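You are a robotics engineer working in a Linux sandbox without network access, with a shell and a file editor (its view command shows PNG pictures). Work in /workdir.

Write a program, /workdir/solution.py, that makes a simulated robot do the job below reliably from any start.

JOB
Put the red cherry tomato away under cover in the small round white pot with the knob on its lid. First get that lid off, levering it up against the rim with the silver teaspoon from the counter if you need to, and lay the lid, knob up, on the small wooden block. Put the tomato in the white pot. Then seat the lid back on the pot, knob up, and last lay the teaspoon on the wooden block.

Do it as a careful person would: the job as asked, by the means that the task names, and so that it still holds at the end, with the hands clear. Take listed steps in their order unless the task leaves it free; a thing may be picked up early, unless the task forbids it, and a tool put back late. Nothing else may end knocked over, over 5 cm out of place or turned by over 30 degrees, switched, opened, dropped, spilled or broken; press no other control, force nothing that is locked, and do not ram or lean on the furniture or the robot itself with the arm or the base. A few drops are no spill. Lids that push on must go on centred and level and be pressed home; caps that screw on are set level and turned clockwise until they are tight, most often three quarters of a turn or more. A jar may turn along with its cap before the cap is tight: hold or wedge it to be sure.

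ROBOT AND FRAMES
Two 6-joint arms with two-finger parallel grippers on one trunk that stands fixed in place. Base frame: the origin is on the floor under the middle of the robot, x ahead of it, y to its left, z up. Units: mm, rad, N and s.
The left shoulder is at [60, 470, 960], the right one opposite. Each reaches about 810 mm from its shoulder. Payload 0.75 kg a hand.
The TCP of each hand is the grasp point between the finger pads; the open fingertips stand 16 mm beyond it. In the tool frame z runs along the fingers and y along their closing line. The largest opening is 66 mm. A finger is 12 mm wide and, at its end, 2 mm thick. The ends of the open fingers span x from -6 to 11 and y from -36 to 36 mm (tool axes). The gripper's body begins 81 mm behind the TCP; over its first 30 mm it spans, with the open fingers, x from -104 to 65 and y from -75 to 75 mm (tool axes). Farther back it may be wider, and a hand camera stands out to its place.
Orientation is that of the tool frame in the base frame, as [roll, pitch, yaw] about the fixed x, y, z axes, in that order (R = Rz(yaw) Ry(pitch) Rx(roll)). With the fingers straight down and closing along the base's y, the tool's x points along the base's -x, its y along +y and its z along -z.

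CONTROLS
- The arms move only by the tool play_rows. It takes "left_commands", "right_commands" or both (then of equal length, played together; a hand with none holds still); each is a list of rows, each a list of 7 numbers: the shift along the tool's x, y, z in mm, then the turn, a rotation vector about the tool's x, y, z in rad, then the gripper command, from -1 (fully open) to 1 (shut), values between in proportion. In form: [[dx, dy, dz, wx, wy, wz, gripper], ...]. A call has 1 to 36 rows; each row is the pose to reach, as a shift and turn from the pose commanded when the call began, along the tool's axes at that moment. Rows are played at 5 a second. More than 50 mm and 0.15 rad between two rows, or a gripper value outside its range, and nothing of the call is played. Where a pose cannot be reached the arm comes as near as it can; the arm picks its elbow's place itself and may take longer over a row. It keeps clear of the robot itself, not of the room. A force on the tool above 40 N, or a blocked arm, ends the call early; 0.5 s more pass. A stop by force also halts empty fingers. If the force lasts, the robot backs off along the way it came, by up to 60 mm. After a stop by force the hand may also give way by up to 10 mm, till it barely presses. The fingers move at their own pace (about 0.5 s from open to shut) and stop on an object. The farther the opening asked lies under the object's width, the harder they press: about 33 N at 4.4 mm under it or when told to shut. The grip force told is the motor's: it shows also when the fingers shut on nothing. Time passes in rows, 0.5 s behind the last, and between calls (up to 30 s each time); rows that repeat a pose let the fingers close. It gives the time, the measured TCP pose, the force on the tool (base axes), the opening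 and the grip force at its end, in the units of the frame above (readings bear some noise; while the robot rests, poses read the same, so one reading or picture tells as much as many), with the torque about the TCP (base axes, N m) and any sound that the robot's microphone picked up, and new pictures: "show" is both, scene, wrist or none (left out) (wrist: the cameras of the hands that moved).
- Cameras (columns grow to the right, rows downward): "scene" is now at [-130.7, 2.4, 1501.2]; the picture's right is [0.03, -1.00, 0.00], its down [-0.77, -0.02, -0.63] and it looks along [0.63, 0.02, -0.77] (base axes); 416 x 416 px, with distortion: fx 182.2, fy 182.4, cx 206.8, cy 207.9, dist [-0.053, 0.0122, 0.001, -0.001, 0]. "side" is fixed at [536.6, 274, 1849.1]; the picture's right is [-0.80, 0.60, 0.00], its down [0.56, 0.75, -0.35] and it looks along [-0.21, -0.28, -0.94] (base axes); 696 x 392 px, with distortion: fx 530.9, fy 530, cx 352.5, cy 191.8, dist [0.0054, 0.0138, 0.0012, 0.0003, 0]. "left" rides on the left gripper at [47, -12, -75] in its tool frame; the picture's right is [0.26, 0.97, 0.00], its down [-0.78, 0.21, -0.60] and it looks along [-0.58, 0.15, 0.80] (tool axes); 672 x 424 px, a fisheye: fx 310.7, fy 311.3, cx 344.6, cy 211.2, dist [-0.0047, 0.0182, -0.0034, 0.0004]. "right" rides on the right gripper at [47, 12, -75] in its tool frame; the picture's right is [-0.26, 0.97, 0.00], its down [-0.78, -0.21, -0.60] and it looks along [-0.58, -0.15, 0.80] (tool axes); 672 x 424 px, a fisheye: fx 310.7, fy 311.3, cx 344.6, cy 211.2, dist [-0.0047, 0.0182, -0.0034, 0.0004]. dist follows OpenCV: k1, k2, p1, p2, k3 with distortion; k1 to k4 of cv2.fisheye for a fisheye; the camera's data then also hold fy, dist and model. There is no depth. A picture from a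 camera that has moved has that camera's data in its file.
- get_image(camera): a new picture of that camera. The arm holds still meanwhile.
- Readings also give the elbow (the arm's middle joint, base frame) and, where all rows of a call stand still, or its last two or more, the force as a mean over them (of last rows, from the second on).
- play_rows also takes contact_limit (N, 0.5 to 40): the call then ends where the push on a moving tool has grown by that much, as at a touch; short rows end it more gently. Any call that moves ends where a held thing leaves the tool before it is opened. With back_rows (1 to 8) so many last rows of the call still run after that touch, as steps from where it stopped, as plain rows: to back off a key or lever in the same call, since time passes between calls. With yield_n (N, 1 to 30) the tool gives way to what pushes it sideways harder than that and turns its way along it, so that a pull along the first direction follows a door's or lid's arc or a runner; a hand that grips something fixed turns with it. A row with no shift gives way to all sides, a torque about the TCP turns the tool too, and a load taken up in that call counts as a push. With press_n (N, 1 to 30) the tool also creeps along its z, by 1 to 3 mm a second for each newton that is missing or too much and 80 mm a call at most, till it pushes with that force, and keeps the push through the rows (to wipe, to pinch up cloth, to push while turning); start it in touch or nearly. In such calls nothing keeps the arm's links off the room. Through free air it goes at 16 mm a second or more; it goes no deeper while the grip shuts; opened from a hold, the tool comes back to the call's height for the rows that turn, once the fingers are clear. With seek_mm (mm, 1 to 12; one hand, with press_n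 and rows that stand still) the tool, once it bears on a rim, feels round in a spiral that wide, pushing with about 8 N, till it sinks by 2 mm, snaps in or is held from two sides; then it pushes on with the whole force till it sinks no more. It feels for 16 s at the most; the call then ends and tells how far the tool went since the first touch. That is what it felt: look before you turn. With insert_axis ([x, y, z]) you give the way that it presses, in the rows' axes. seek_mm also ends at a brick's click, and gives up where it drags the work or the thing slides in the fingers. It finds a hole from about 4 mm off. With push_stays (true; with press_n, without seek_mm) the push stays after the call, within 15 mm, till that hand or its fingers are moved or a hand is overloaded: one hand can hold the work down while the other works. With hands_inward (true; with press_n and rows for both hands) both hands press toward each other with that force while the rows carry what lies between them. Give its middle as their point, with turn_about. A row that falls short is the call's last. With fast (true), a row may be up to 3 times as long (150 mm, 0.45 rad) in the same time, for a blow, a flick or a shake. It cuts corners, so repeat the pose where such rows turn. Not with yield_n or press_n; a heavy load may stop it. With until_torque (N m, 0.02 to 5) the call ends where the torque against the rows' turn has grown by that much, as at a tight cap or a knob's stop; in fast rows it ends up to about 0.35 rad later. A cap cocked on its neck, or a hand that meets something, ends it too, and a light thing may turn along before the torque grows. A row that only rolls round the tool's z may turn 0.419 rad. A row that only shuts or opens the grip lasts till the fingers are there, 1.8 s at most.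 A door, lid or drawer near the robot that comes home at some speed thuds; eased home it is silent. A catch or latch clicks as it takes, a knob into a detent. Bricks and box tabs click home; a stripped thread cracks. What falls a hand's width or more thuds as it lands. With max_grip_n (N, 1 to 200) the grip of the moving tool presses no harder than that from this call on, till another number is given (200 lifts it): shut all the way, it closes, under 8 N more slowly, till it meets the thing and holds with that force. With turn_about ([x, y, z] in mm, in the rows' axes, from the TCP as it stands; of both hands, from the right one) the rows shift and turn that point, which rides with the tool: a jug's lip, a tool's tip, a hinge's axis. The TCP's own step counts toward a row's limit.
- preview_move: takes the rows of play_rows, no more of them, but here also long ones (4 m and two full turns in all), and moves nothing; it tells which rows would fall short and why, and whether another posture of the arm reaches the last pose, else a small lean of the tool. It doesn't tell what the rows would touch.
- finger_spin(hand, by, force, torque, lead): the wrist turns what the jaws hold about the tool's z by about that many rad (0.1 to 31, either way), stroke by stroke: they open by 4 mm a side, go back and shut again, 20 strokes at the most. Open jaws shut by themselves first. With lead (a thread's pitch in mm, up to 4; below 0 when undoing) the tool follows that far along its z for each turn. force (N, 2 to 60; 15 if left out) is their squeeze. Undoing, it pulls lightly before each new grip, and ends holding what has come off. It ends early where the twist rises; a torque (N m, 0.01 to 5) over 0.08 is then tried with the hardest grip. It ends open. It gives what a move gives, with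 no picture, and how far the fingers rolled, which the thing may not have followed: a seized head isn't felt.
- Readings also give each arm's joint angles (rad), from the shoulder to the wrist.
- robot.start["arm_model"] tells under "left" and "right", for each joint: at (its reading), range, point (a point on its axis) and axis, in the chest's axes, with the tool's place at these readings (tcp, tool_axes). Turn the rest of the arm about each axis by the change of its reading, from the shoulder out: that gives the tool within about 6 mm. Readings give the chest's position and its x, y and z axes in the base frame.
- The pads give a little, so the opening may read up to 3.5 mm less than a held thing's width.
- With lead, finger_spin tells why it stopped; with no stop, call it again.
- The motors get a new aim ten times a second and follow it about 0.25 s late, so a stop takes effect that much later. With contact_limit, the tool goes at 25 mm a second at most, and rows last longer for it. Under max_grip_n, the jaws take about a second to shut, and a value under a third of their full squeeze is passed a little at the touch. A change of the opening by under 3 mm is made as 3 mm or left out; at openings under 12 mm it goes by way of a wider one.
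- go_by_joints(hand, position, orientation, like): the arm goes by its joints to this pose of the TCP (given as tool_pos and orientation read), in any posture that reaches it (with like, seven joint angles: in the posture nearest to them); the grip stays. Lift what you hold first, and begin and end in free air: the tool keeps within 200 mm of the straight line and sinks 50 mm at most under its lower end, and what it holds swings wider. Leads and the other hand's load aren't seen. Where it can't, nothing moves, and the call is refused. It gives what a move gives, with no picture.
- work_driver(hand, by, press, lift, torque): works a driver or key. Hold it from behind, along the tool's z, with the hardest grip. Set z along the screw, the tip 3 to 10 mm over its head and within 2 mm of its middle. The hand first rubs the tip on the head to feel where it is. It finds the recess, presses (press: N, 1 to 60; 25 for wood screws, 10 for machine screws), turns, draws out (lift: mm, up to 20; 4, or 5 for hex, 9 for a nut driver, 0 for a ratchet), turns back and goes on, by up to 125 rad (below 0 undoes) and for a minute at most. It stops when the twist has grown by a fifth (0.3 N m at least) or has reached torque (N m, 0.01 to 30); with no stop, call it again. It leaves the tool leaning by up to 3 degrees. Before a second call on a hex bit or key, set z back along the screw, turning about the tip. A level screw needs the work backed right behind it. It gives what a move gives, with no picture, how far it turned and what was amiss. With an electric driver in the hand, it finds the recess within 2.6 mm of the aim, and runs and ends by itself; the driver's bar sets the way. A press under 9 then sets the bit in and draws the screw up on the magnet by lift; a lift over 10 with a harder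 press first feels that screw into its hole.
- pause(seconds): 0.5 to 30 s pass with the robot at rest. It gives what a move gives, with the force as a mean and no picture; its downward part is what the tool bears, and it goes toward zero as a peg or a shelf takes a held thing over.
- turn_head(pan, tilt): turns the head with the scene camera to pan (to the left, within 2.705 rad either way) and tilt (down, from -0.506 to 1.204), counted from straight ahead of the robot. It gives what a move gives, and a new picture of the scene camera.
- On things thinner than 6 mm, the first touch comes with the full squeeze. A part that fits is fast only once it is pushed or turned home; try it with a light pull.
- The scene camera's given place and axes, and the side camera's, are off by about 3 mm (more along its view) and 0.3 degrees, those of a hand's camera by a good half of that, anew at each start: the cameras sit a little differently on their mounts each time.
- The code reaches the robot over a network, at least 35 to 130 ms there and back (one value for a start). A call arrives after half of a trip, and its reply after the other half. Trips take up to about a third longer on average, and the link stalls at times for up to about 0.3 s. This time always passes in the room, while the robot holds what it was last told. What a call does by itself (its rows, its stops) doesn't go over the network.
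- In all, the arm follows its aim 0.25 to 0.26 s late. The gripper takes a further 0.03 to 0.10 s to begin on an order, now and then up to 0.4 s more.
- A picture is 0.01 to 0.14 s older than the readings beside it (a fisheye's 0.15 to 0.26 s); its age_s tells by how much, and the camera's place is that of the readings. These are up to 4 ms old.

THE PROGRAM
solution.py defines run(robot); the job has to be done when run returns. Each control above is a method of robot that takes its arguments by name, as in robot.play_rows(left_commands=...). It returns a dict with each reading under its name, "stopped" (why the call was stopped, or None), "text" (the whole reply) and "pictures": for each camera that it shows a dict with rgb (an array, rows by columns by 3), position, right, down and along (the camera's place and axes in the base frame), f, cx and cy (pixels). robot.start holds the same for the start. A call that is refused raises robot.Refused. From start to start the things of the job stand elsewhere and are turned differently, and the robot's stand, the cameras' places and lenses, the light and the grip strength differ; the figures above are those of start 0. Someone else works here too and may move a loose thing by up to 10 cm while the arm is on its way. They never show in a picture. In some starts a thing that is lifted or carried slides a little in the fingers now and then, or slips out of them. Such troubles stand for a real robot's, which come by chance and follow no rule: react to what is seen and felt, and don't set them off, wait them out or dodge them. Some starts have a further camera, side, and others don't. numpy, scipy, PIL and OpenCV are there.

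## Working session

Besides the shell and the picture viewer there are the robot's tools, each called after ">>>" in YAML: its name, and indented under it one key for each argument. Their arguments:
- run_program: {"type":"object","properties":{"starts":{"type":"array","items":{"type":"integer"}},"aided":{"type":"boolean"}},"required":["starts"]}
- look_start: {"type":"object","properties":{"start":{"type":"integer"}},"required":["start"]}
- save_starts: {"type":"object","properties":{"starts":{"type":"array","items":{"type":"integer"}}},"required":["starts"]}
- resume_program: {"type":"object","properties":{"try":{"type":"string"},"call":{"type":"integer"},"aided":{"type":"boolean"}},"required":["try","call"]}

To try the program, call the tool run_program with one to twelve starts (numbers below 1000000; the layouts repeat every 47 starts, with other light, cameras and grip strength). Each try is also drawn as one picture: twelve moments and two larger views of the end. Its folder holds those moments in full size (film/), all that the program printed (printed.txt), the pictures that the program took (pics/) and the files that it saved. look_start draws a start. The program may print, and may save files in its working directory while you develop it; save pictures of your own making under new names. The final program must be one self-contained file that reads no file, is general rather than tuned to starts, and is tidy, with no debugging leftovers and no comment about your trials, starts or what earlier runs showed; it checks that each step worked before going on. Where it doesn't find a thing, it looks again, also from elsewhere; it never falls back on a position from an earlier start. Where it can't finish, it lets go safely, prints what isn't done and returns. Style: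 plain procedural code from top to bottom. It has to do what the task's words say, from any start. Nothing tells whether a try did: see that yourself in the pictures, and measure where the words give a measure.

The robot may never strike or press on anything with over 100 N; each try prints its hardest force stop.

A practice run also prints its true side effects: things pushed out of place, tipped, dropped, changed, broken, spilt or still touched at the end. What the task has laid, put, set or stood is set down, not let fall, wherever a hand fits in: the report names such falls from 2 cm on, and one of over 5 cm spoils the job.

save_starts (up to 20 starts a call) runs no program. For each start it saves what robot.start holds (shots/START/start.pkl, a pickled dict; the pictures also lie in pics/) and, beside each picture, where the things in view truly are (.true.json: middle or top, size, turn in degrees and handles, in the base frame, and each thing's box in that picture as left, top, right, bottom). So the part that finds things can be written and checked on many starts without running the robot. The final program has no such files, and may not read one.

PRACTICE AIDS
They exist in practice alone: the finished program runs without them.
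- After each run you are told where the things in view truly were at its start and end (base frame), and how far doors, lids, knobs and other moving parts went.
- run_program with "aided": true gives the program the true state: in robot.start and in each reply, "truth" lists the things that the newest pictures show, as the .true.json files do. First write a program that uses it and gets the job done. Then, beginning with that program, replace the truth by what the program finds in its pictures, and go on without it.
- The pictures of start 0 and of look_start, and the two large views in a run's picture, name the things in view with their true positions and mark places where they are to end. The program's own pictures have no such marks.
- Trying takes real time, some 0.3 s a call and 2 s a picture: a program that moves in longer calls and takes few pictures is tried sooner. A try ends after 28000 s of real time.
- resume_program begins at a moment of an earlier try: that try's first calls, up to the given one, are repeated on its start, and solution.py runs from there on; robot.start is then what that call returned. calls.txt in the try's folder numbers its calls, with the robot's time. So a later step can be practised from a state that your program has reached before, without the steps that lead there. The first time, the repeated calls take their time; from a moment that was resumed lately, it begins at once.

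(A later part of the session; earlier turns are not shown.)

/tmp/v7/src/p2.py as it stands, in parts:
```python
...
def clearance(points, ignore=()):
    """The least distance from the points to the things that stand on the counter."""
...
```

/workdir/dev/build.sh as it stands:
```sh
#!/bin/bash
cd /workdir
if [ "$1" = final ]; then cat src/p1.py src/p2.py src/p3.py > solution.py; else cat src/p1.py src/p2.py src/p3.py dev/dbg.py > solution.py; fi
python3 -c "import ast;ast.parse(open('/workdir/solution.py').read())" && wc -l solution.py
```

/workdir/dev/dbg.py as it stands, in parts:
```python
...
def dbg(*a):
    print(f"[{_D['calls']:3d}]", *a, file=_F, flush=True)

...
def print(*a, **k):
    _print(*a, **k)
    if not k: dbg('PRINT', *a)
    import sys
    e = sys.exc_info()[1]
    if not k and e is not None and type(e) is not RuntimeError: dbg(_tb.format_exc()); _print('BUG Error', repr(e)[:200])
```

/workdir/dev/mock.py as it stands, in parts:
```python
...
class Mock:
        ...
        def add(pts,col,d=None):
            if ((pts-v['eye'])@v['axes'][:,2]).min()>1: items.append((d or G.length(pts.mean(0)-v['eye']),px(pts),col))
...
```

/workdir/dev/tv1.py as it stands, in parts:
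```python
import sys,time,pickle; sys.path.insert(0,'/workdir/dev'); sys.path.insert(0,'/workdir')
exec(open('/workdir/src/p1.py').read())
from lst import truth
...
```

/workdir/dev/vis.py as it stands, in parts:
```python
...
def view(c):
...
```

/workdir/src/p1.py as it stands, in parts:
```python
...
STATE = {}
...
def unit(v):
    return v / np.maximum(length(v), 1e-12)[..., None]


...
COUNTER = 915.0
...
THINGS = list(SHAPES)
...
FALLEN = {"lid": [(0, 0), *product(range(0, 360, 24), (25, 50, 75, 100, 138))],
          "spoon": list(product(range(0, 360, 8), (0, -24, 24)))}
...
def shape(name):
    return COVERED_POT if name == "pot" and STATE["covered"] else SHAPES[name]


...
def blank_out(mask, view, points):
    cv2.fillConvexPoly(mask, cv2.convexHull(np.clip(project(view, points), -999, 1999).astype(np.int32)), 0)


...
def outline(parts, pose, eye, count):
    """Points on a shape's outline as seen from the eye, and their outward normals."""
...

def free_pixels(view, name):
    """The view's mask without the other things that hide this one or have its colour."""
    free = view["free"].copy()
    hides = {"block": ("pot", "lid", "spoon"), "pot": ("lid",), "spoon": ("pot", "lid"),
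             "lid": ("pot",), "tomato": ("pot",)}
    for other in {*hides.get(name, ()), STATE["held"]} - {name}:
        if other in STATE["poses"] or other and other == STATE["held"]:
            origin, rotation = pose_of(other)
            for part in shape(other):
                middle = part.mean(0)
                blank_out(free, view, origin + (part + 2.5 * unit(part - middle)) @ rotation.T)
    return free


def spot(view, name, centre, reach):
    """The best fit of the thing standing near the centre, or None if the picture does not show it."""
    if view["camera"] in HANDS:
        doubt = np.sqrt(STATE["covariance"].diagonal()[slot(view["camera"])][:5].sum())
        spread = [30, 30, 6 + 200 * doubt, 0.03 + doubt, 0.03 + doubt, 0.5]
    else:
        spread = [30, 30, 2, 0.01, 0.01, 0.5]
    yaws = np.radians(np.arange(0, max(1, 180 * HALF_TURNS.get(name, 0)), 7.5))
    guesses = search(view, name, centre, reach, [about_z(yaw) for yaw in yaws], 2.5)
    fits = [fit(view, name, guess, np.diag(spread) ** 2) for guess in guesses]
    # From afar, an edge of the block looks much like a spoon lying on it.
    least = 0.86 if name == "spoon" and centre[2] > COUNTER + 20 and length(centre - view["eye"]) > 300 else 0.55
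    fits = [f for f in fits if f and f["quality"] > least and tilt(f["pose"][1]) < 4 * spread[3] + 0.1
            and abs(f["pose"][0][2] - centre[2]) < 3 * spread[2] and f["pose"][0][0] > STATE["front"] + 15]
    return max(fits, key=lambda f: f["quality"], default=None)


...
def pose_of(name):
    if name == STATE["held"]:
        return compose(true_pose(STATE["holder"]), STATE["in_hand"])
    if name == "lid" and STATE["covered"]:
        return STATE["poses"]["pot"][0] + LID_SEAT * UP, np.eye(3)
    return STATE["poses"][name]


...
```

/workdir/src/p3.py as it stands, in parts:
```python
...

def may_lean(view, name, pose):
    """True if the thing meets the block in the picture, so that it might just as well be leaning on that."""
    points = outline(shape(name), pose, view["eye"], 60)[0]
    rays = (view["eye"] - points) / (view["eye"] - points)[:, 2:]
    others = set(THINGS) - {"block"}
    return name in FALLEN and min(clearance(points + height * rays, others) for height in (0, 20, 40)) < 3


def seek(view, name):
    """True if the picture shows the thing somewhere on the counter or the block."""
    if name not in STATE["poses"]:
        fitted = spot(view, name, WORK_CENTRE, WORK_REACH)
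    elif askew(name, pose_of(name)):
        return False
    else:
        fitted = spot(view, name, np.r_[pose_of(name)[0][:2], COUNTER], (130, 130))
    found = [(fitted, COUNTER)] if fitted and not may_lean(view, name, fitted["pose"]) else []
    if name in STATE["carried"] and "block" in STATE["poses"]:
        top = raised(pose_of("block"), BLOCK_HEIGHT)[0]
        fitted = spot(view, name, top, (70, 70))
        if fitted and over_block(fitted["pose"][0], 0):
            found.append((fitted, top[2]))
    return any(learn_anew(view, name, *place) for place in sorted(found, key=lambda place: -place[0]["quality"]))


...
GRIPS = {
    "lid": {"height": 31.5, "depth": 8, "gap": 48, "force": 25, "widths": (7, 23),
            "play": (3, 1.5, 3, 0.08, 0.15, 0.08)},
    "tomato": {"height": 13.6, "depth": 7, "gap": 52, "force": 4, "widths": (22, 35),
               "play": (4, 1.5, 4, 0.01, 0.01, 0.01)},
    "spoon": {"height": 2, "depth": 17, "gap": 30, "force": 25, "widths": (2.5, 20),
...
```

View /tmp/a.png

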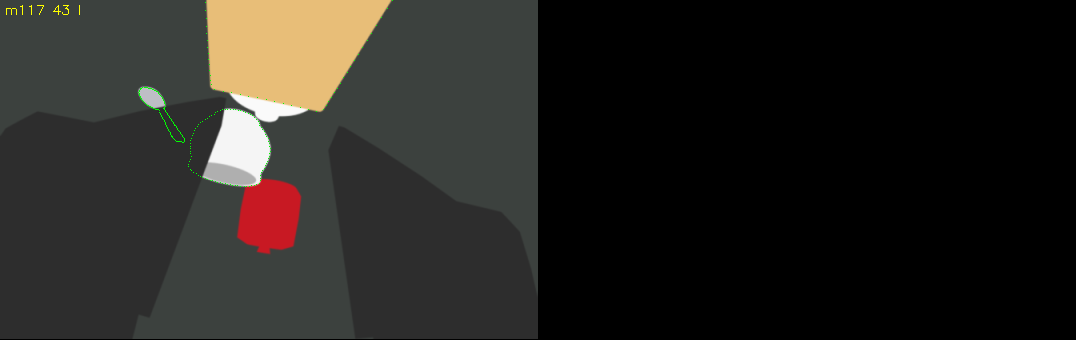

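```bash
cd /workdir; python3 - <<'E'
p=open('src/p1.py').read()
a=p.index('def free_pixels'); b=p.index('def spot(view')
p=p[:a]+'''def meets_block(view, name, pose):
    """True if the block touches the thing or hides a part of it."""
    points = outline(shape(name), pose, view["eye"], 60)[0]
    rays = (view["eye"] - points) / (view["eye"] - points)[:, 2:]
    return min(clearance(points + height * rays, set(THINGS) - {"block"}) for height in (0, 20, 40)) < 3


def free_pixels(view, name):
    """The view's mask without the other things that hide this one or have its colour."""
    free, known = view["free"].copy(), STATE["poses"]
    hides = {"block": {"pot", "lid", "spoon"}, "pot": {"lid"}, "spoon": {"pot", "lid"},
             "lid": {"pot"}, "tomato": {"pot"}}.get(name, set())
    if name in GRIPS and name in known and known[name][0][2] < COUNTER + 5 and meets_block(view, name, known[name]):
        hides.add("block")
    for other in ((hides & set(known)) | {STATE["held"]}) - {name, None}:
        origin, rotation = pose_of(other)
        for part in shape(other):
            blank_out(free, view, origin + (part + 2.5 * unit(part - part.mean(0))) @ rotation.T)
    return free


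'''+p[b:]
open('src/p1.py','w').write(p)
p=open('src/p3.py').read()
a=p.index('def may_lean'); b=p.index('def seek(')
p=p[:a]+p[b:]
p=p.replace('''    found = [(fitted, COUNTER)] if fitted and not may_lean(view, name, fitted["pose"]) else []
''','''    # What seems to lie flat beside the block might just as well be leaning on it.
    found = [(fitted, COUNTER)] if fitted and not (name in FALLEN and meets_block(view, name, fitted["pose"])) else []
''')
open('src/p3.py','w').write(p)
E
awk 'length>120' src/*.py; (timeout 560 python3 dev/mock.py 117 3 1 > /tmp/o1 2>&1 & timeout 560 python3 dev/mock.py 120:128 3 2 > /tmp/o2 2>&1; wait); cat /tmp/o1 /tmp/o2 | cut -c1-260
```

```text
117 OK   305s real 73 ['moved spoon [-7. 12.]', 'slip tomato 88->923', 'slip lid 96->915']  ['no hand can reach the lid']

120 OK   451s real 107 ['slip lid 23->955', 'moved block [-56. -68.]', 'moved pot [ -6. -32.]', 'slip lid 22->955']  ['the fingers have missed the lid']
121 122 123 124 125 126 127 
```

```bash
cd /workdir; dev/build.sh; mkdir -p old/src_026; cp src/*.py old/src_026/; cat > dev/summ.py <<'E'
import sys,glob,re
for d in sorted(glob.glob(f'/workdir/runs/{sys.argv[1]}_start*'),key=lambda s:int(s.split('start')[1])):
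    try: L=open(d+'/dbg.txt').read().split('\n')
    except Exception: continue
    P=[re.sub(r'the (left|right) arm was stopped: stopped in row \d+ \(\w+ hand\): ','',l.split('PRINT ')[1])[:75] for l in L if 'PRINT' in l]
    print(d.split('/')[-1],'rej',sum('REJECTED' in l for l in L),'scene',sum('scene' in l and 'VIEW' in l for l in L),'stop',sum('STOPOVER' in l for l in L),'snd',[l.split('SOUND')[1][:30] for l in L if 'SOUND' in l],P)
E
```

```text
1462 solution.py
```

>>> run_program:
  starts: [198,199,200,201,202,203,204,205,206,207,190,193]
  aided: true

```text
start 198: the program ran to its end; ended at 191 s after 101 calls; force stops 0; side effects: none; picture: runs/026_start198/film.png
truly, at the start (base frame, mm): sugar bowl lid middle [571.0, 0.0, 991.0], turned -90.0 degrees; spoon rest block middle [506.0, 187.0, 935.0], turned -162.0 degrees; cherry tomato middle [542.0, -114.0, 929.0], turned 112.0 degrees; sugar bowl middle [571.0, 0.0, 947.0], turned -90.0 degrees; teaspoon middle [481.0, -70.0, 918.0], turned -90.0 degrees
truly, at the end (base frame, mm): sugar bowl lid middle [571.0, 0.0, 991.0], turned -91.0 degrees; spoon rest block middle [506.0, 187.0, 935.0], turned -162.0 degrees; cherry tomato middle [585.0, 11.0, 938.0], turned 116.0 degrees; sugar bowl middle [571.0, 0.0, 947.0], turned -90.0 degrees; teaspoon middle [505.0, 187.0, 958.0], turned 19.0 degrees; front right burner knob middle [378.0, 470.0, 855.0], turned to 0.0 degrees (shut 0.0, open 180.0); back right burner knob middle [378.0, 570.0, 855.0], turned to 0.0 degrees (shut 0.0, open 180.0)
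truly, parts that move: front right burner knob turns from 0 (shut) to 180 (open) degrees: 0 at the start, 0 to 0 on the way, 0 at the end; back right burner knob turns from 0 (shut) to 180 (open) degrees: 0 at the start, 0 to 0 on the way, 0 at the end; wide chest top drawer slides from 0 (shut) to 418 (open) mm: 0 at the start, 0 to 0 on the way, 0 at the end; wide chest middle drawer slides from 0 (shut) to 418 (open) mm: 0 at the start, 0 to 0 on the way, 0 at the end

start 199: the program ran to its end; ended at 201 s after 107 calls; force stops 0; side effects: none; picture: runs/026_start199/film.png
truly, at the start (base frame, mm): sugar bowl lid middle [451.0, 100.0, 991.0], turned -90.0 degrees; spoon rest block middle [490.0, 280.0, 935.0], turned -166.0 degrees; cherry tomato middle [520.0, -146.0, 929.0], turned -9.0 degrees; sugar bowl middle [451.0, 100.0, 947.0], turned -90.0 degrees; teaspoon middle [390.0, -34.0, 918.0], turned -54.0 degrees; canister lid middle [611.0, -109.0, 1042.0], turned -90.0 degrees
truly, at the end (base frame, mm): sugar bowl lid middle [451.0, 99.0, 991.0], turned -97.0 degrees; spoon rest block middle [490.0, 280.0, 935.0], turned -166.0 degrees; cherry tomato middle [457.0, 110.0, 937.0], turned 11.0 degrees; sugar bowl middle [451.0, 99.0, 947.0], turned -89.0 degrees; teaspoon middle [494.0, 281.0, 958.0], turned 4.0 degrees; front right burner knob middle [278.0, 570.0, 855.0], turned to 0.0 degrees (shut 0.0, open 180.0); back right burner knob middle [278.0, 670.0, 855.0], turned to 0.0 degrees (shut 0.0, open 180.0)
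truly, parts that move: front right burner knob turns from 0 (shut) to 180 (open) degrees: 0 at the start, 0 to 0 on the way, 0 at the end; back right burner knob turns from 0 (shut) to 180 (open) degrees: 0 at the start, 0 to 0 on the way, 0 at the end; wide chest top drawer slides from 0 (shut) to 418 (open) mm: 0 at the start, 0 to 0 on the way, 0 at the end

start 200: the program ran to its end; ended at 243 s after 113 calls; force stops 0; side effects: none; picture: runs/026_start200/film.png
truly, at the start (base frame, mm): sugar bowl lid middle [440.0, 131.0, 991.0], turned -90.0 degrees; spoon rest block middle [400.0, 272.0, 935.0], turned -108.0 degrees; cherry tomato middle [493.0, -69.0, 929.0], turned 171.0 degrees; sugar bowl middle [440.0, 131.0, 947.0], turned -90.0 degrees; teaspoon middle [380.0, -27.0, 918.0], turned -140.0 degrees; canister lid middle [600.0, -79.0, 1042.0], turned -90.0 degrees
truly, at the end (base frame, mm): sugar bowl lid middle [444.0, 130.0, 991.0], turned -90.0 degrees; spoon rest block middle [394.0, 274.0, 935.0], turned -109.0 degrees; cherry tomato middle [439.0, 134.0, 937.0], turned -166.0 degrees; sugar bowl middle [443.0, 130.0, 947.0], turned -89.0 degrees; teaspoon middle [395.0, 276.0, 958.0], turned 71.0 degrees; front right burner knob middle [228.0, 570.0, 855.0], turned to 0.0 degrees (shut 0.0, open 180.0); back right burner knob middle [228.0, 670.0, 855.0], turned to 0.0 degrees (shut 0.0, open 180.0)
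truly, parts that move: front right burner knob turns from 0 (shut) to 180 (open) degrees: 0 at the start, 0 to 0 on the way, 0 at the end; back right burner knob turns from 0 (shut) to 180 (open) degrees: 0 at the start, 0 to 0 on the way, 0 at the end; wide chest top drawer slides from 0 (shut) to 418 (open) mm: 0 at the start, 0 to 0 on the way, 0 at the end; wide chest middle drawer slides from 0 (shut) to 418 (open) mm: 0 at the start, 0 to 0 on the way, 0 at the end
laying the teaspoon on the block: the right arm was stopped: stopped in row 19 (right hand): the held thing left the tool; the commanded pose is now the measured one

start 201: the program ran to its end; ended at 169 s after 93 calls; force stops 0; side effects: none; picture: runs/026_start201/film.png
truly, at the start (base frame, mm): sugar bowl lid middle [465.0, 100.0, 991.0], turned -90.0 degrees; spoon rest block middle [456.0, 290.0, 935.0], turned -85.0 degrees; cherry tomato middle [490.0, -54.0, 929.0], turned -38.0 degrees; sugar bowl middle [465.0, 100.0, 947.0], turned -90.0 degrees; teaspoon middle [400.0, -43.0, 918.0], turned -58.0 degrees
truly, at the end (base frame, mm): sugar bowl lid middle [469.0, 99.0, 991.0], turned -91.0 degrees; spoon rest block middle [456.0, 290.0, 935.0], turned -85.0 degrees; cherry tomato middle [469.0, 100.0, 937.0], turned -26.0 degrees; sugar bowl middle [469.0, 100.0, 947.0], turned -90.0 degrees; teaspoon middle [460.0, 292.0, 958.0], turned -85.0 degrees; front right burner knob middle [278.0, 570.0, 855.0], turned to 0.0 degrees (shut 0.0, open 180.0); back right burner knob middle [278.0, 670.0, 855.0], turned to 0.0 degrees (shut 0.0, open 180.0)
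truly, parts that move: front right burner knob turns from 0 (shut) to 180 (open) degrees: 0 at the start, 0 to 0 on the way, 0 at the end; back right burner knob turns from 0 (shut) to 180 (open) degrees: 0 at the start, 0 to 0 on the way, 0 at the end; wide chest top drawer slides from 0 (shut) to 418 (open) mm: 0 at the start, 0 to 0 on the way, 0 at the end; wide chest middle drawer slides from 0 (shut) to 418 (open) mm: 0 at the start, 0 to 0 on the way, 0 at the end

start 202: the program ran to its end; ended at 217 s after 113 calls; force stops 0; side effects: none; picture: runs/026_start202/film.png
truly, at the start (base frame, mm): sugar bowl lid middle [490.0, 124.0, 991.0], turned -90.0 degrees; spoon rest block middle [495.0, 287.0, 935.0], turned 180.0 degrees; cherry tomato middle [451.0, -239.0, 929.0], turned 54.0 degrees; sugar bowl middle [490.0, 124.0, 947.0], turned -90.0 degrees; teaspoon middle [385.0, 58.0, 918.0], turned -98.0 degrees
truly, at the end (base frame, mm): sugar bowl lid middle [491.0, 124.0, 991.0], turned -88.0 degrees; spoon rest block middle [495.0, 287.0, 935.0], turned 180.0 degrees; cherry tomato middle [492.0, 120.0, 937.0], turned 67.0 degrees; sugar bowl middle [491.0, 124.0, 947.0], turned -91.0 degrees; teaspoon middle [497.0, 288.0, 958.0], turned -1.0 degrees; front right burner knob middle [278.0, 570.0, 855.0], turned to 0.0 degrees (shut 0.0, open 180.0); back right burner knob middle [278.0, 670.0, 855.0], turned to 0.0 degrees (shut 0.0, open 180.0)
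truly, parts that move: front right burner knob turns from 0 (shut) to 180 (open) degrees: 0 at the start, 0 to 0 on the way, 0 at the end; back right burner knob turns from 0 (shut) to 180 (open) degrees: 0 at the start, 0 to 0 on the way, 0 at the end; wide chest top drawer slides from 0 (shut) to 418 (open) mm: 0 at the start, 0 to 0 on the way, 0 at the end; wide chest middle drawer slides from 0 (shut) to 418 (open) mm: 0 at the start, 0 to 0 on the way, 0 at the end

start 203: the program ran to its end; ended at 176 s after 94 calls; force stops 0; side effects: none; picture: runs/026_start203/film.png
truly, at the start (base frame, mm): sugar bowl lid middle [415.0, 100.0, 991.0], turned -90.0 degrees; spoon rest block middle [452.0, 280.0, 935.0], turned 168.0 degrees; cherry tomato middle [364.0, -84.0, 929.0], turned 92.0 degrees; sugar bowl middle [415.0, 100.0, 947.0], turned -90.0 degrees; teaspoon middle [325.0, 30.0, 918.0], turned -90.0 degrees
truly, at the end (base frame, mm): sugar bowl lid middle [415.0, 100.0, 991.0], turned -86.0 degrees; spoon rest block middle [452.0, 276.0, 935.0], turned 168.0 degrees; cherry tomato middle [409.0, 107.0, 937.0], turned 110.0 degrees; sugar bowl middle [416.0, 100.0, 947.0], turned -91.0 degrees; teaspoon middle [453.0, 275.0, 958.0], turned -12.0 degrees; front right burner knob middle [228.0, 570.0, 855.0], turned to 0.0 degrees (shut 0.0, open 180.0); back right burner knob middle [228.0, 670.0, 855.0], turned to 0.0 degrees (shut 0.0, open 180.0)
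truly, parts that move: front right burner knob turns from 0 (shut) to 180 (open) degrees: 0 at the start, 0 to 0 on the way, 0 at the end; back right burner knob turns from 0 (shut) to 180 (open) degrees: 0 at the start, 0 to 0 on the way, 0 at the end; wide chest top drawer slides from 0 (shut) to 418 (open) mm: 0 at the start, 0 to 0 on the way, 0 at the end

start 204: the program ran to its end; ended at 222 s after 113 calls; force stops 0; side effects: none; picture: runs/026_start204/film.png
truly, at the start (base frame, mm): sugar bowl lid middle [490.0, 67.0, 991.0], turned -90.0 degrees; spoon rest block middle [457.0, 245.0, 935.0], turned 13.0 degrees; cherry tomato middle [421.0, -234.0, 929.0], turned 174.0 degrees; sugar bowl middle [490.0, 67.0, 947.0], turned -90.0 degrees; teaspoon middle [446.0, -25.0, 918.0], turned -172.0 degrees
truly, at the end (base frame, mm): sugar bowl lid middle [490.0, 68.0, 991.0], turned -97.0 degrees; spoon rest block middle [456.0, 251.0, 935.0], turned 13.0 degrees; cherry tomato middle [505.0, 73.0, 937.0], turned 138.0 degrees; sugar bowl middle [490.0, 67.0, 947.0], turned -90.0 degrees; teaspoon middle [457.0, 251.0, 958.0], turned -167.0 degrees; front right burner knob middle [278.0, 570.0, 855.0], turned to 0.0 degrees (shut 0.0, open 180.0); back right burner knob middle [278.0, 670.0, 855.0], turned to 0.0 degrees (shut 0.0, open 180.0)
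truly, parts that move: front right burner knob turns from 0 (shut) to 180 (open) degrees: 0 at the start, 0 to 0 on the way, 0 at the end; back right burner knob turns from 0 (shut) to 180 (open) degrees: 0 at the start, 0 to 0 on the way, 0 at the end; wide chest top drawer slides from 0 (shut) to 418 (open) mm: 0 at the start, 0 to 0 on the way, 0 at the end; wide chest middle drawer slides from 0 (shut) to 418 (open) mm: 0 at the start, 0 to 0 on the way, 0 at the end
laying the teaspoon on the block: the left arm was stopped: stopped in row 11 (left hand): the held thing left the tool; the commanded pose is now the measured one

start 205: the program ran to its end; ended at 192 s after 99 calls; force stops 0; side effects: none; picture: runs/026_start205/film.png
truly, at the start (base frame, mm): sugar bowl lid middle [440.0, 52.0, 991.0], turned -90.0 degrees; spoon rest block middle [370.0, 234.0, 935.0], turned -163.0 degrees; cherry tomato middle [404.0, -281.0, 929.0], turned 63.0 degrees; sugar bowl middle [440.0, 52.0, 947.0], turned -90.0 degrees; teaspoon middle [354.0, -37.0, 918.0], turned -168.0 degrees; canister lid middle [600.0, -158.0, 1042.0], turned -90.0 degrees
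truly, at the end (base frame, mm): sugar bowl lid middle [441.0, 53.0, 991.0], turned -91.0 degrees; spoon rest block middle [370.0, 234.0, 935.0], turned -163.0 degrees; cherry tomato middle [459.0, 52.0, 937.0], turned -36.0 degrees; sugar bowl middle [441.0, 53.0, 947.0], turned -88.0 degrees; teaspoon middle [361.0, 241.0, 958.0], turned 18.0 degrees; front right burner knob middle [228.0, 570.0, 855.0], turned to 0.0 degrees (shut 0.0, open 180.0); back right burner knob middle [228.0, 670.0, 855.0], turned to 0.0 degrees (shut 0.0, open 180.0); canister lid middle [600.0, -158.0, 1042.0], turned -90.0 degrees
truly, parts that move: front right burner knob turns from 0 (shut) to 180 (open) degrees: 0 at the start, 0 to 0 on the way, 0 at the end; back right burner knob turns from 0 (shut) to 180 (open) degrees: 0 at the start, 0 to 0 on the way, 0 at the end; wide chest top drawer slides from 0 (shut) to 418 (open) mm: 0 at the start, 0 to 0 on the way, 0 at the end

start 206: the program ran to its end; ended at 184 s after 97 calls; force stops 0; side effects: none; picture: runs/026_start206/film.png
truly, at the start (base frame, mm): sugar bowl lid middle [440.0, 90.0, 991.0], turned -90.0 degrees; spoon rest block middle [380.0, 288.0, 935.0], turned 85.0 degrees; cherry tomato middle [369.0, -307.0, 929.0], turned 39.0 degrees; sugar bowl middle [440.0, 90.0, 947.0], turned -90.0 degrees; teaspoon middle [326.0, 15.0, 918.0], turned 97.0 degrees; canister lid middle [600.0, -119.0, 1042.0], turned -90.0 degrees
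truly, at the end (base frame, mm): sugar bowl lid middle [441.0, 90.0, 991.0], turned -90.0 degrees; spoon rest block middle [376.0, 289.0, 935.0], turned 84.0 degrees; cherry tomato middle [458.0, 93.0, 937.0], turned -16.0 degrees; sugar bowl middle [441.0, 91.0, 947.0], turned -90.0 degrees; teaspoon middle [377.0, 289.0, 958.0], turned 84.0 degrees; front right burner knob middle [228.0, 620.0, 855.0], turned to 0.0 degrees (shut 0.0, open 180.0); back right burner knob middle [228.0, 720.0, 855.0], turned to 0.0 degrees (shut 0.0, open 180.0)
truly, parts that move: front right burner knob turns from 0 (shut) to 180 (open) degrees: 0 at the start, 0 to 0 on the way, 0 at the end; back right burner knob turns from 0 (shut) to 180 (open) degrees: 0 at the start, 0 to 0 on the way, 0 at the end; wide chest top drawer slides from 0 (shut) to 418 (open) mm: 0 at the start, 0 to 0 on the way, 0 at the end

start 207: the program ran to its end; ended at 214 s after 113 calls; force stops 0; side effects: none; picture: runs/026_start207/film.png
truly, at the start (base frame, mm): sugar bowl lid middle [440.0, 130.0, 991.0], turned -90.0 degrees; spoon rest block middle [377.0, 271.0, 935.0], turned -74.0 degrees; cherry tomato middle [375.0, -144.0, 929.0], turned 116.0 degrees; sugar bowl middle [440.0, 130.0, 947.0], turned -90.0 degrees; teaspoon middle [368.0, -52.0, 918.0], turned -161.0 degrees
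truly, at the end (base frame, mm): sugar bowl lid middle [440.0, 129.0, 991.0], turned -90.0 degrees; spoon rest block middle [383.0, 272.0, 935.0], turned -75.0 degrees; cherry tomato middle [445.0, 119.0, 937.0], turned -163.0 degrees; sugar bowl middle [440.0, 128.0, 947.0], turned -89.0 degrees; teaspoon middle [384.0, 270.0, 958.0], turned -75.0 degrees; front right burner knob middle [228.0, 570.0, 855.0], turned to 0.0 degrees (shut 0.0, open 180.0); back right burner knob middle [228.0, 670.0, 855.0], turned to 0.0 degrees (shut 0.0, open 180.0)
truly, parts that move: front right burner knob turns from 0 (shut) to 180 (open) degrees: 0 at the start, 0 to 0 on the way, 0 at the end; back right burner knob turns from 0 (shut) to 180 (open) degrees: 0 at the start, 0 to 0 on the way, 0 at the end; wide chest top drawer slides from 0 (shut) to 418 (open) mm: 0 at the start, 0 to 0 on the way, 0 at the end; wide chest middle drawer slides from 0 (shut) to 418 (open) mm: 0 at the start, 0 to 0 on the way, 0 at the end

start 190: the program ran to its end; ended at 180 s after 99 calls; force stops 0; side effects: none; picture: runs/026_start190/film.png
truly, at the start (base frame, mm): sugar bowl lid middle [440.0, 38.0, 991.0], turned -90.0 degrees; spoon rest block middle [367.0, 261.0, 935.0], turned -21.0 degrees; cherry tomato middle [409.0, -138.0, 929.0], turned 37.0 degrees; sugar bowl middle [440.0, 38.0, 947.0], turned -90.0 degrees; teaspoon middle [335.0, 1.0, 918.0], turned -78.0 degrees; canister lid middle [600.0, -171.0, 1042.0], turned -90.0 degrees
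truly, at the end (base frame, mm): sugar bowl lid middle [440.0, 38.0, 991.0], turned -90.0 degrees; spoon rest block middle [366.0, 256.0, 935.0], turned -21.0 degrees; cherry tomato middle [453.0, 53.0, 939.0], turned 47.0 degrees; sugar bowl middle [441.0, 38.0, 947.0], turned -91.0 degrees; teaspoon middle [364.0, 258.0, 958.0], turned -21.0 degrees; front right burner knob middle [228.0, 570.0, 855.0], turned to 0.0 degrees (shut 0.0, open 180.0); back right burner knob middle [228.0, 670.0, 855.0], turned to 0.0 degrees (shut 0.0, open 180.0); canister lid middle [600.0, -171.0, 1042.0], turned -90.0 degrees
truly, parts that move: front right burner knob turns from 0 (shut) to 180 (open) degrees: 0 at the start, 0 to 0 on the way, 0 at the end; back right burner knob turns from 0 (shut) to 180 (open) degrees: 0 at the start, 0 to 0 on the way, 0 at the end; wide chest top drawer slides from 0 (shut) to 418 (open) mm: 0 at the start, 0 to 0 on the way, 0 at the end

start 193: the program ran to its end; ended at 199 s after 99 calls; force stops 0; side effects: none; picture: runs/026_start193/film.png
truly, at the start (base frame, mm): sugar bowl lid middle [464.0, 100.0, 991.0], turned -90.0 degrees; spoon rest block middle [411.0, 239.0, 935.0], turned -82.0 degrees; cherry tomato middle [452.0, -187.0, 929.0], turned -98.0 degrees; sugar bowl middle [464.0, 100.0, 947.0], turned -90.0 degrees; teaspoon middle [379.0, 13.0, 918.0], turned -99.0 degrees
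truly, at the end (base frame, mm): sugar bowl lid middle [466.0, 100.0, 991.0], turned -99.0 degrees; spoon rest block middle [411.0, 239.0, 935.0], turned -82.0 degrees; cherry tomato middle [463.0, 117.0, 937.0], turned -35.0 degrees; sugar bowl middle [465.0, 100.0, 947.0], turned -90.0 degrees; teaspoon middle [412.0, 240.0, 958.0], turned 98.0 degrees; front right burner knob middle [278.0, 570.0, 855.0], turned to 0.0 degrees (shut 0.0, open 180.0); back right burner knob middle [278.0, 670.0, 855.0], turned to 0.0 degrees (shut 0.0, open 180.0)
truly, parts that move: front right burner knob turns from 0 (shut) to 180 (open) degrees: 0 at the start, 0 to 0 on the way, 0 at the end; back right burner knob turns from 0 (shut) to 180 (open) degrees: 0 at the start, 0 to 0 on the way, 0 at the end; wide chest top drawer slides from 0 (shut) to 418 (open) mm: 0 at the start, 0 to 0 on the way, 0 at the end
```

```bash
cd /workdir; python3 dev/summ.py 026; grep -v "  move" runs/026_start205/dbg.txt | tail -17 | cut -c1-170
```

```text
026_start190 rej 3 scene 3 stop 0 snd [] []
026_start193 rej 2 scene 2 stop 0 snd [] []
026_start198 rej 6 scene 4 stop 0 snd [] []
026_start199 rej 0 scene 2 stop 0 snd [] []
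026_start200 rej 0 scene 3 stop 1 snd [] ['laying the teaspoon on the block: the held thing left the tool; the command']
026_start201 rej 2 scene 2 stop 0 snd [] []
026_start202 rej 2 scene 3 stop 1 snd [] []
026_start203 rej 0 scene 3 stop 0 snd [] []
026_start204 rej 0 scene 3 stop 0 snd [] ['laying the teaspoon on the block: the held thing left the tool; the command']
026_start205 rej 1 scene 2 stop 0 snd [] []
026_start206 rej 0 scene 2 stop 0 snd [] []
026_start207 rej 0 scene 2 stop 1 snd [] []
[ 87] VIEW 31 left [355.6 -32.7 955.7] lean 20
[ 90] VIEW 32 left [413.8 181.1 997.7] lean 26
[ 90]    HOLD spoon q0.80 s0.41 grip pt [10.2  2.3 24.7] up [ 0.539 -0.028 -0.842] tilt 7.1 at [394.5 176.7 977.8] err [13.1 10.5 -5.7] tt6 -1deg w 6.1
[ 90]    block  q0.91 s0.56 at [374.  241.5 914.6] err [ 4.   7.6 -0.4] 1deg 
[ 90]    pot    q0.94 s0.53 at [448.5  61.2 915.3] err [7.5 8.2 0.8] 
[ 92] VIEW 33 left [397.2 248.2 995.7] lean 32
[ 92]    HOLD spoon q0.78 s0.40 grip pt [10.6  2.3 24.5] up [ 0.515 -0.034 -0.857] tilt 1.0 at [376.  242.1 978.5] err [10.  10.2 -7. ] tt12 -0deg w 6.1
[ 92]    pot    q0.89 s0.37 at [448.5  61.2 915.3] err [7.6 8.2 0.8] 
[ 92]    block  q0.89 s0.41 at [373.9 241.7 914.5] err [ 3.9  7.7 -0.5] 1deg 
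[ 92] SET_DOWN
[ 92] TOUCH_DOWN left
[ 94]   fingers left 30 -> 29.4 f 0.1
[ 97] VIEW 34 left [ 412.7  255.7 1075.6] lean 31
[ 97]    spoon  q0.99 s1.00 at [363.2 247.9 954.9] err [2.2 6.9 0.4] 1deg 
[ 97]    pot    q0.99 s0.86 at [448.4  61.2 915.3] err [7.5 8.1 0.8] 
[ 97]    block  q0.91 s0.67 at [373.5 241.9 915. ] err [ 3.5  7.9 -0. ] 1deg 
[ 99] END 191.8 cpu 12 {'left': array([ 34.,  -2.,   1., -32.,   9., -14.,   0.,   1.,  -1.]), 'right': array([ -7.,  -1.,   5.,  30., -43.,   1.,  -0.,  -0.,   0.])}
```

View /workdir/runs/026_start205/film.png

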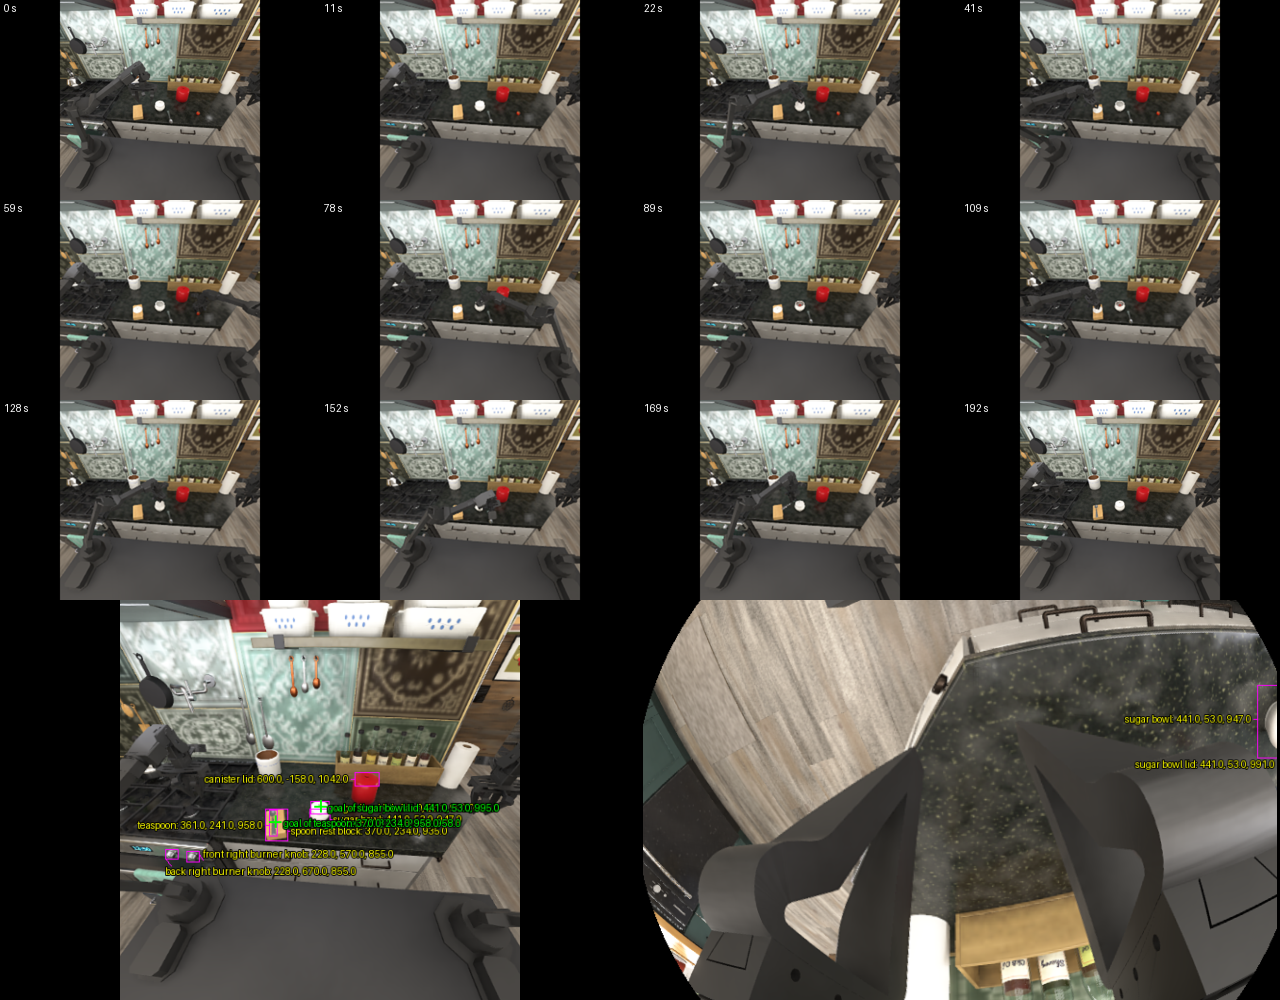

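```bash
cd /workdir; dev/build.sh final; python3 -m pyflakes solution.py 2>&1 | head; python3 - <<'E'
import ast,re
s=open('/workdir/solution.py').read(); t=ast.parse(s)
names=[n.name for n in t.body if isinstance(n,ast.FunctionDef)]+[x.id for n in t.body if isinstance(n,ast.Assign) for g in n.targets for x in ast.walk(g) if isinstance(x,ast.Name)]
print('unused:',[n for n in names if len(re.findall(r'\b'+n+r'\b',s))<2]); print('dups',[n for n in set(names) if names.count(n)>1])
print([l.strip() for l in s.split('\n') if l.strip().startswith('#') and '-----' not in l])
print(re.findall(r'open\(|truth|pickle|import \w+',s))
E
sed -n '/^def likeness/,/^def outline/p;/^def seek/,/^def survey/p;/^def find(/,/^def viewpoint/p' solution.py
```

```text
1353 solution.py
python3.13: No module named pyflakes
unused: ['run']
dups []
['# Ways in which a thing may lie after a fall, as heading and tilt in degrees.', '# Room that each thing takes up, as rounded boxes: half length, half width, corner radius, height.', '# One finger in the tool frame, with y counted from its pad, and the rest of the hand.', '# Joint ranges in use: swing, shoulder, elbow, forearm roll, wrist bend, hand roll.', '# From afar, an edge of the block looks much like a spoon lying on it.', "# One Kalman filter holds each arm's six joint offsets and camera shift, and each thing's pose.", "# Near full stretch, the joints' friction alone can read as a large force.", '# What seems to lie flat beside the block might just as well be leaning on it.', '# One picture can mislead about a lid that has fallen, or about a spoon that has been missed twice.', '# White on white does not show: a lid that lies nowhere else is felt for on the pot.', "# The spoon's tapering handle may have been squeezed along between the pads.", "#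 For each thing: the grip's height over its foot and depth along the fingers, the gap of the open", '# fingers, the squeeze, the openings that mean a hold, and how it may shift and turn between the pads.', "# The fingers go as far into the pot's mouth as they fit, which is less the more they lean.", "# The load stays low, on a short way, and well back from the counter's edge."]
['import product', 'import cv2', 'import numpy', 'import Rotation']
def likeness(view, name):
    """A grey picture in which the thing is brighter than what it stands on."""
    red, green, blue = np.moveaxis(view["colour"], 2, 0)
    if name == "block":
        return np.minimum(red, green) - 0.85 * blue
    if name == "tomato":
        return 0.5 * (red - green) * np.clip((green - blue + 6) / 16, 0, 1)
    if name == "crock":
        return 0.5 * (red - green)
    if name == "spoon":
        return (red + green + blue) / 3 * np.clip(1.5 - (green - blue) / 40, 0.2, 1)
    white = np.minimum(np.minimum(red, green), blue)
    return 16 * np.sqrt(white) - 3 * np.maximum(0, green - blue) if name == "lid" else white


def outline(parts, pose, eye, count):
def seek(view, name):
    """True if the picture shows the thing somewhere on the counter or the block."""
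    if name not in STATE["poses"]:
        fitted = spot(view, name, WORK_CENTRE, WORK_REACH)
    elif askew(name, pose_of(name)):
        return False
    else:
        fitted = spot(view, name, np.r_[pose_of(name)[0][:2], COUNTER], (130, 130))
    # What seems to lie flat beside the block might just as well be leaning on it.
    found = [(fitted, COUNTER)] if fitted and not (name in FALLEN and meets_block(view, name, fitted["pose"])) else []
    if name in STATE["carried"] and "block" in STATE["poses"]:
        top = raised(pose_of("block"), BLOCK_HEIGHT)[0]
        fitted = spot(view, name, top, (70, 70))
        if fitted and over_block(fitted["pose"][0], 0):
            found.append((fitted, top[2]))
    return any(learn_anew(view, name, *place) for place in sorted(found, key=lambda place: -place[0]["quality"]))


def survey(view, wanted):
def find(name):
    """Makes sure that the thing's place is known, searching the whole work place if it is not."""
    if name in STATE["poses"] or name == STATE["held"] or name == "lid" and STATE["covered"]:
        return
    # One picture can mislead about a lid that has fallen, or about a spoon that has been missed twice.
    tricky = name == "lid" or name == "spoon" and sum(failed[0] == name for failed in STATE["failed"]) > 1
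    views = []
    for view in views_around():
        if name in survey(view, [] if tricky else [name]):
            return
        views.append(view)
    found = name in FALLEN and find_fallen(views, name)
    if name == "lid":
        # White on white does not show: a lid that lies nowhere else is felt for on the pot.
        STATE["covered"] = not found
    elif not found:
        raise RuntimeError(f"cannot find the {name}")


def look(hand, name):
    """Updates all that the hand's camera shows; gives how far the named thing is from where it was."""
    name = "pot" if name == "lid" and STATE["covered"] else name
    before = pose_of(name)
    view = take_view(hand)
    if STATE["held"]:
        check_hold(view)
    if name not in survey(view, [name]):
        in_plain_view = share_in_view(view, name) > 0.4
        ask_head = name == "block" or in_plain_view and name != "lid"
        if not (ask_head and name in survey(take_view("scene"), [name])) and in_plain_view:
            del STATE["poses"][name]
            raise RuntimeError(f"the {name} is not where it was")
    after = pose_of(name)
    return length(after[0] - before[0]) + (50 * length(after[1][:, 0] - before[1][:, 0]) if name in HALF_TURNS else 0)


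def viewpoint(hand, points, share, options):
```

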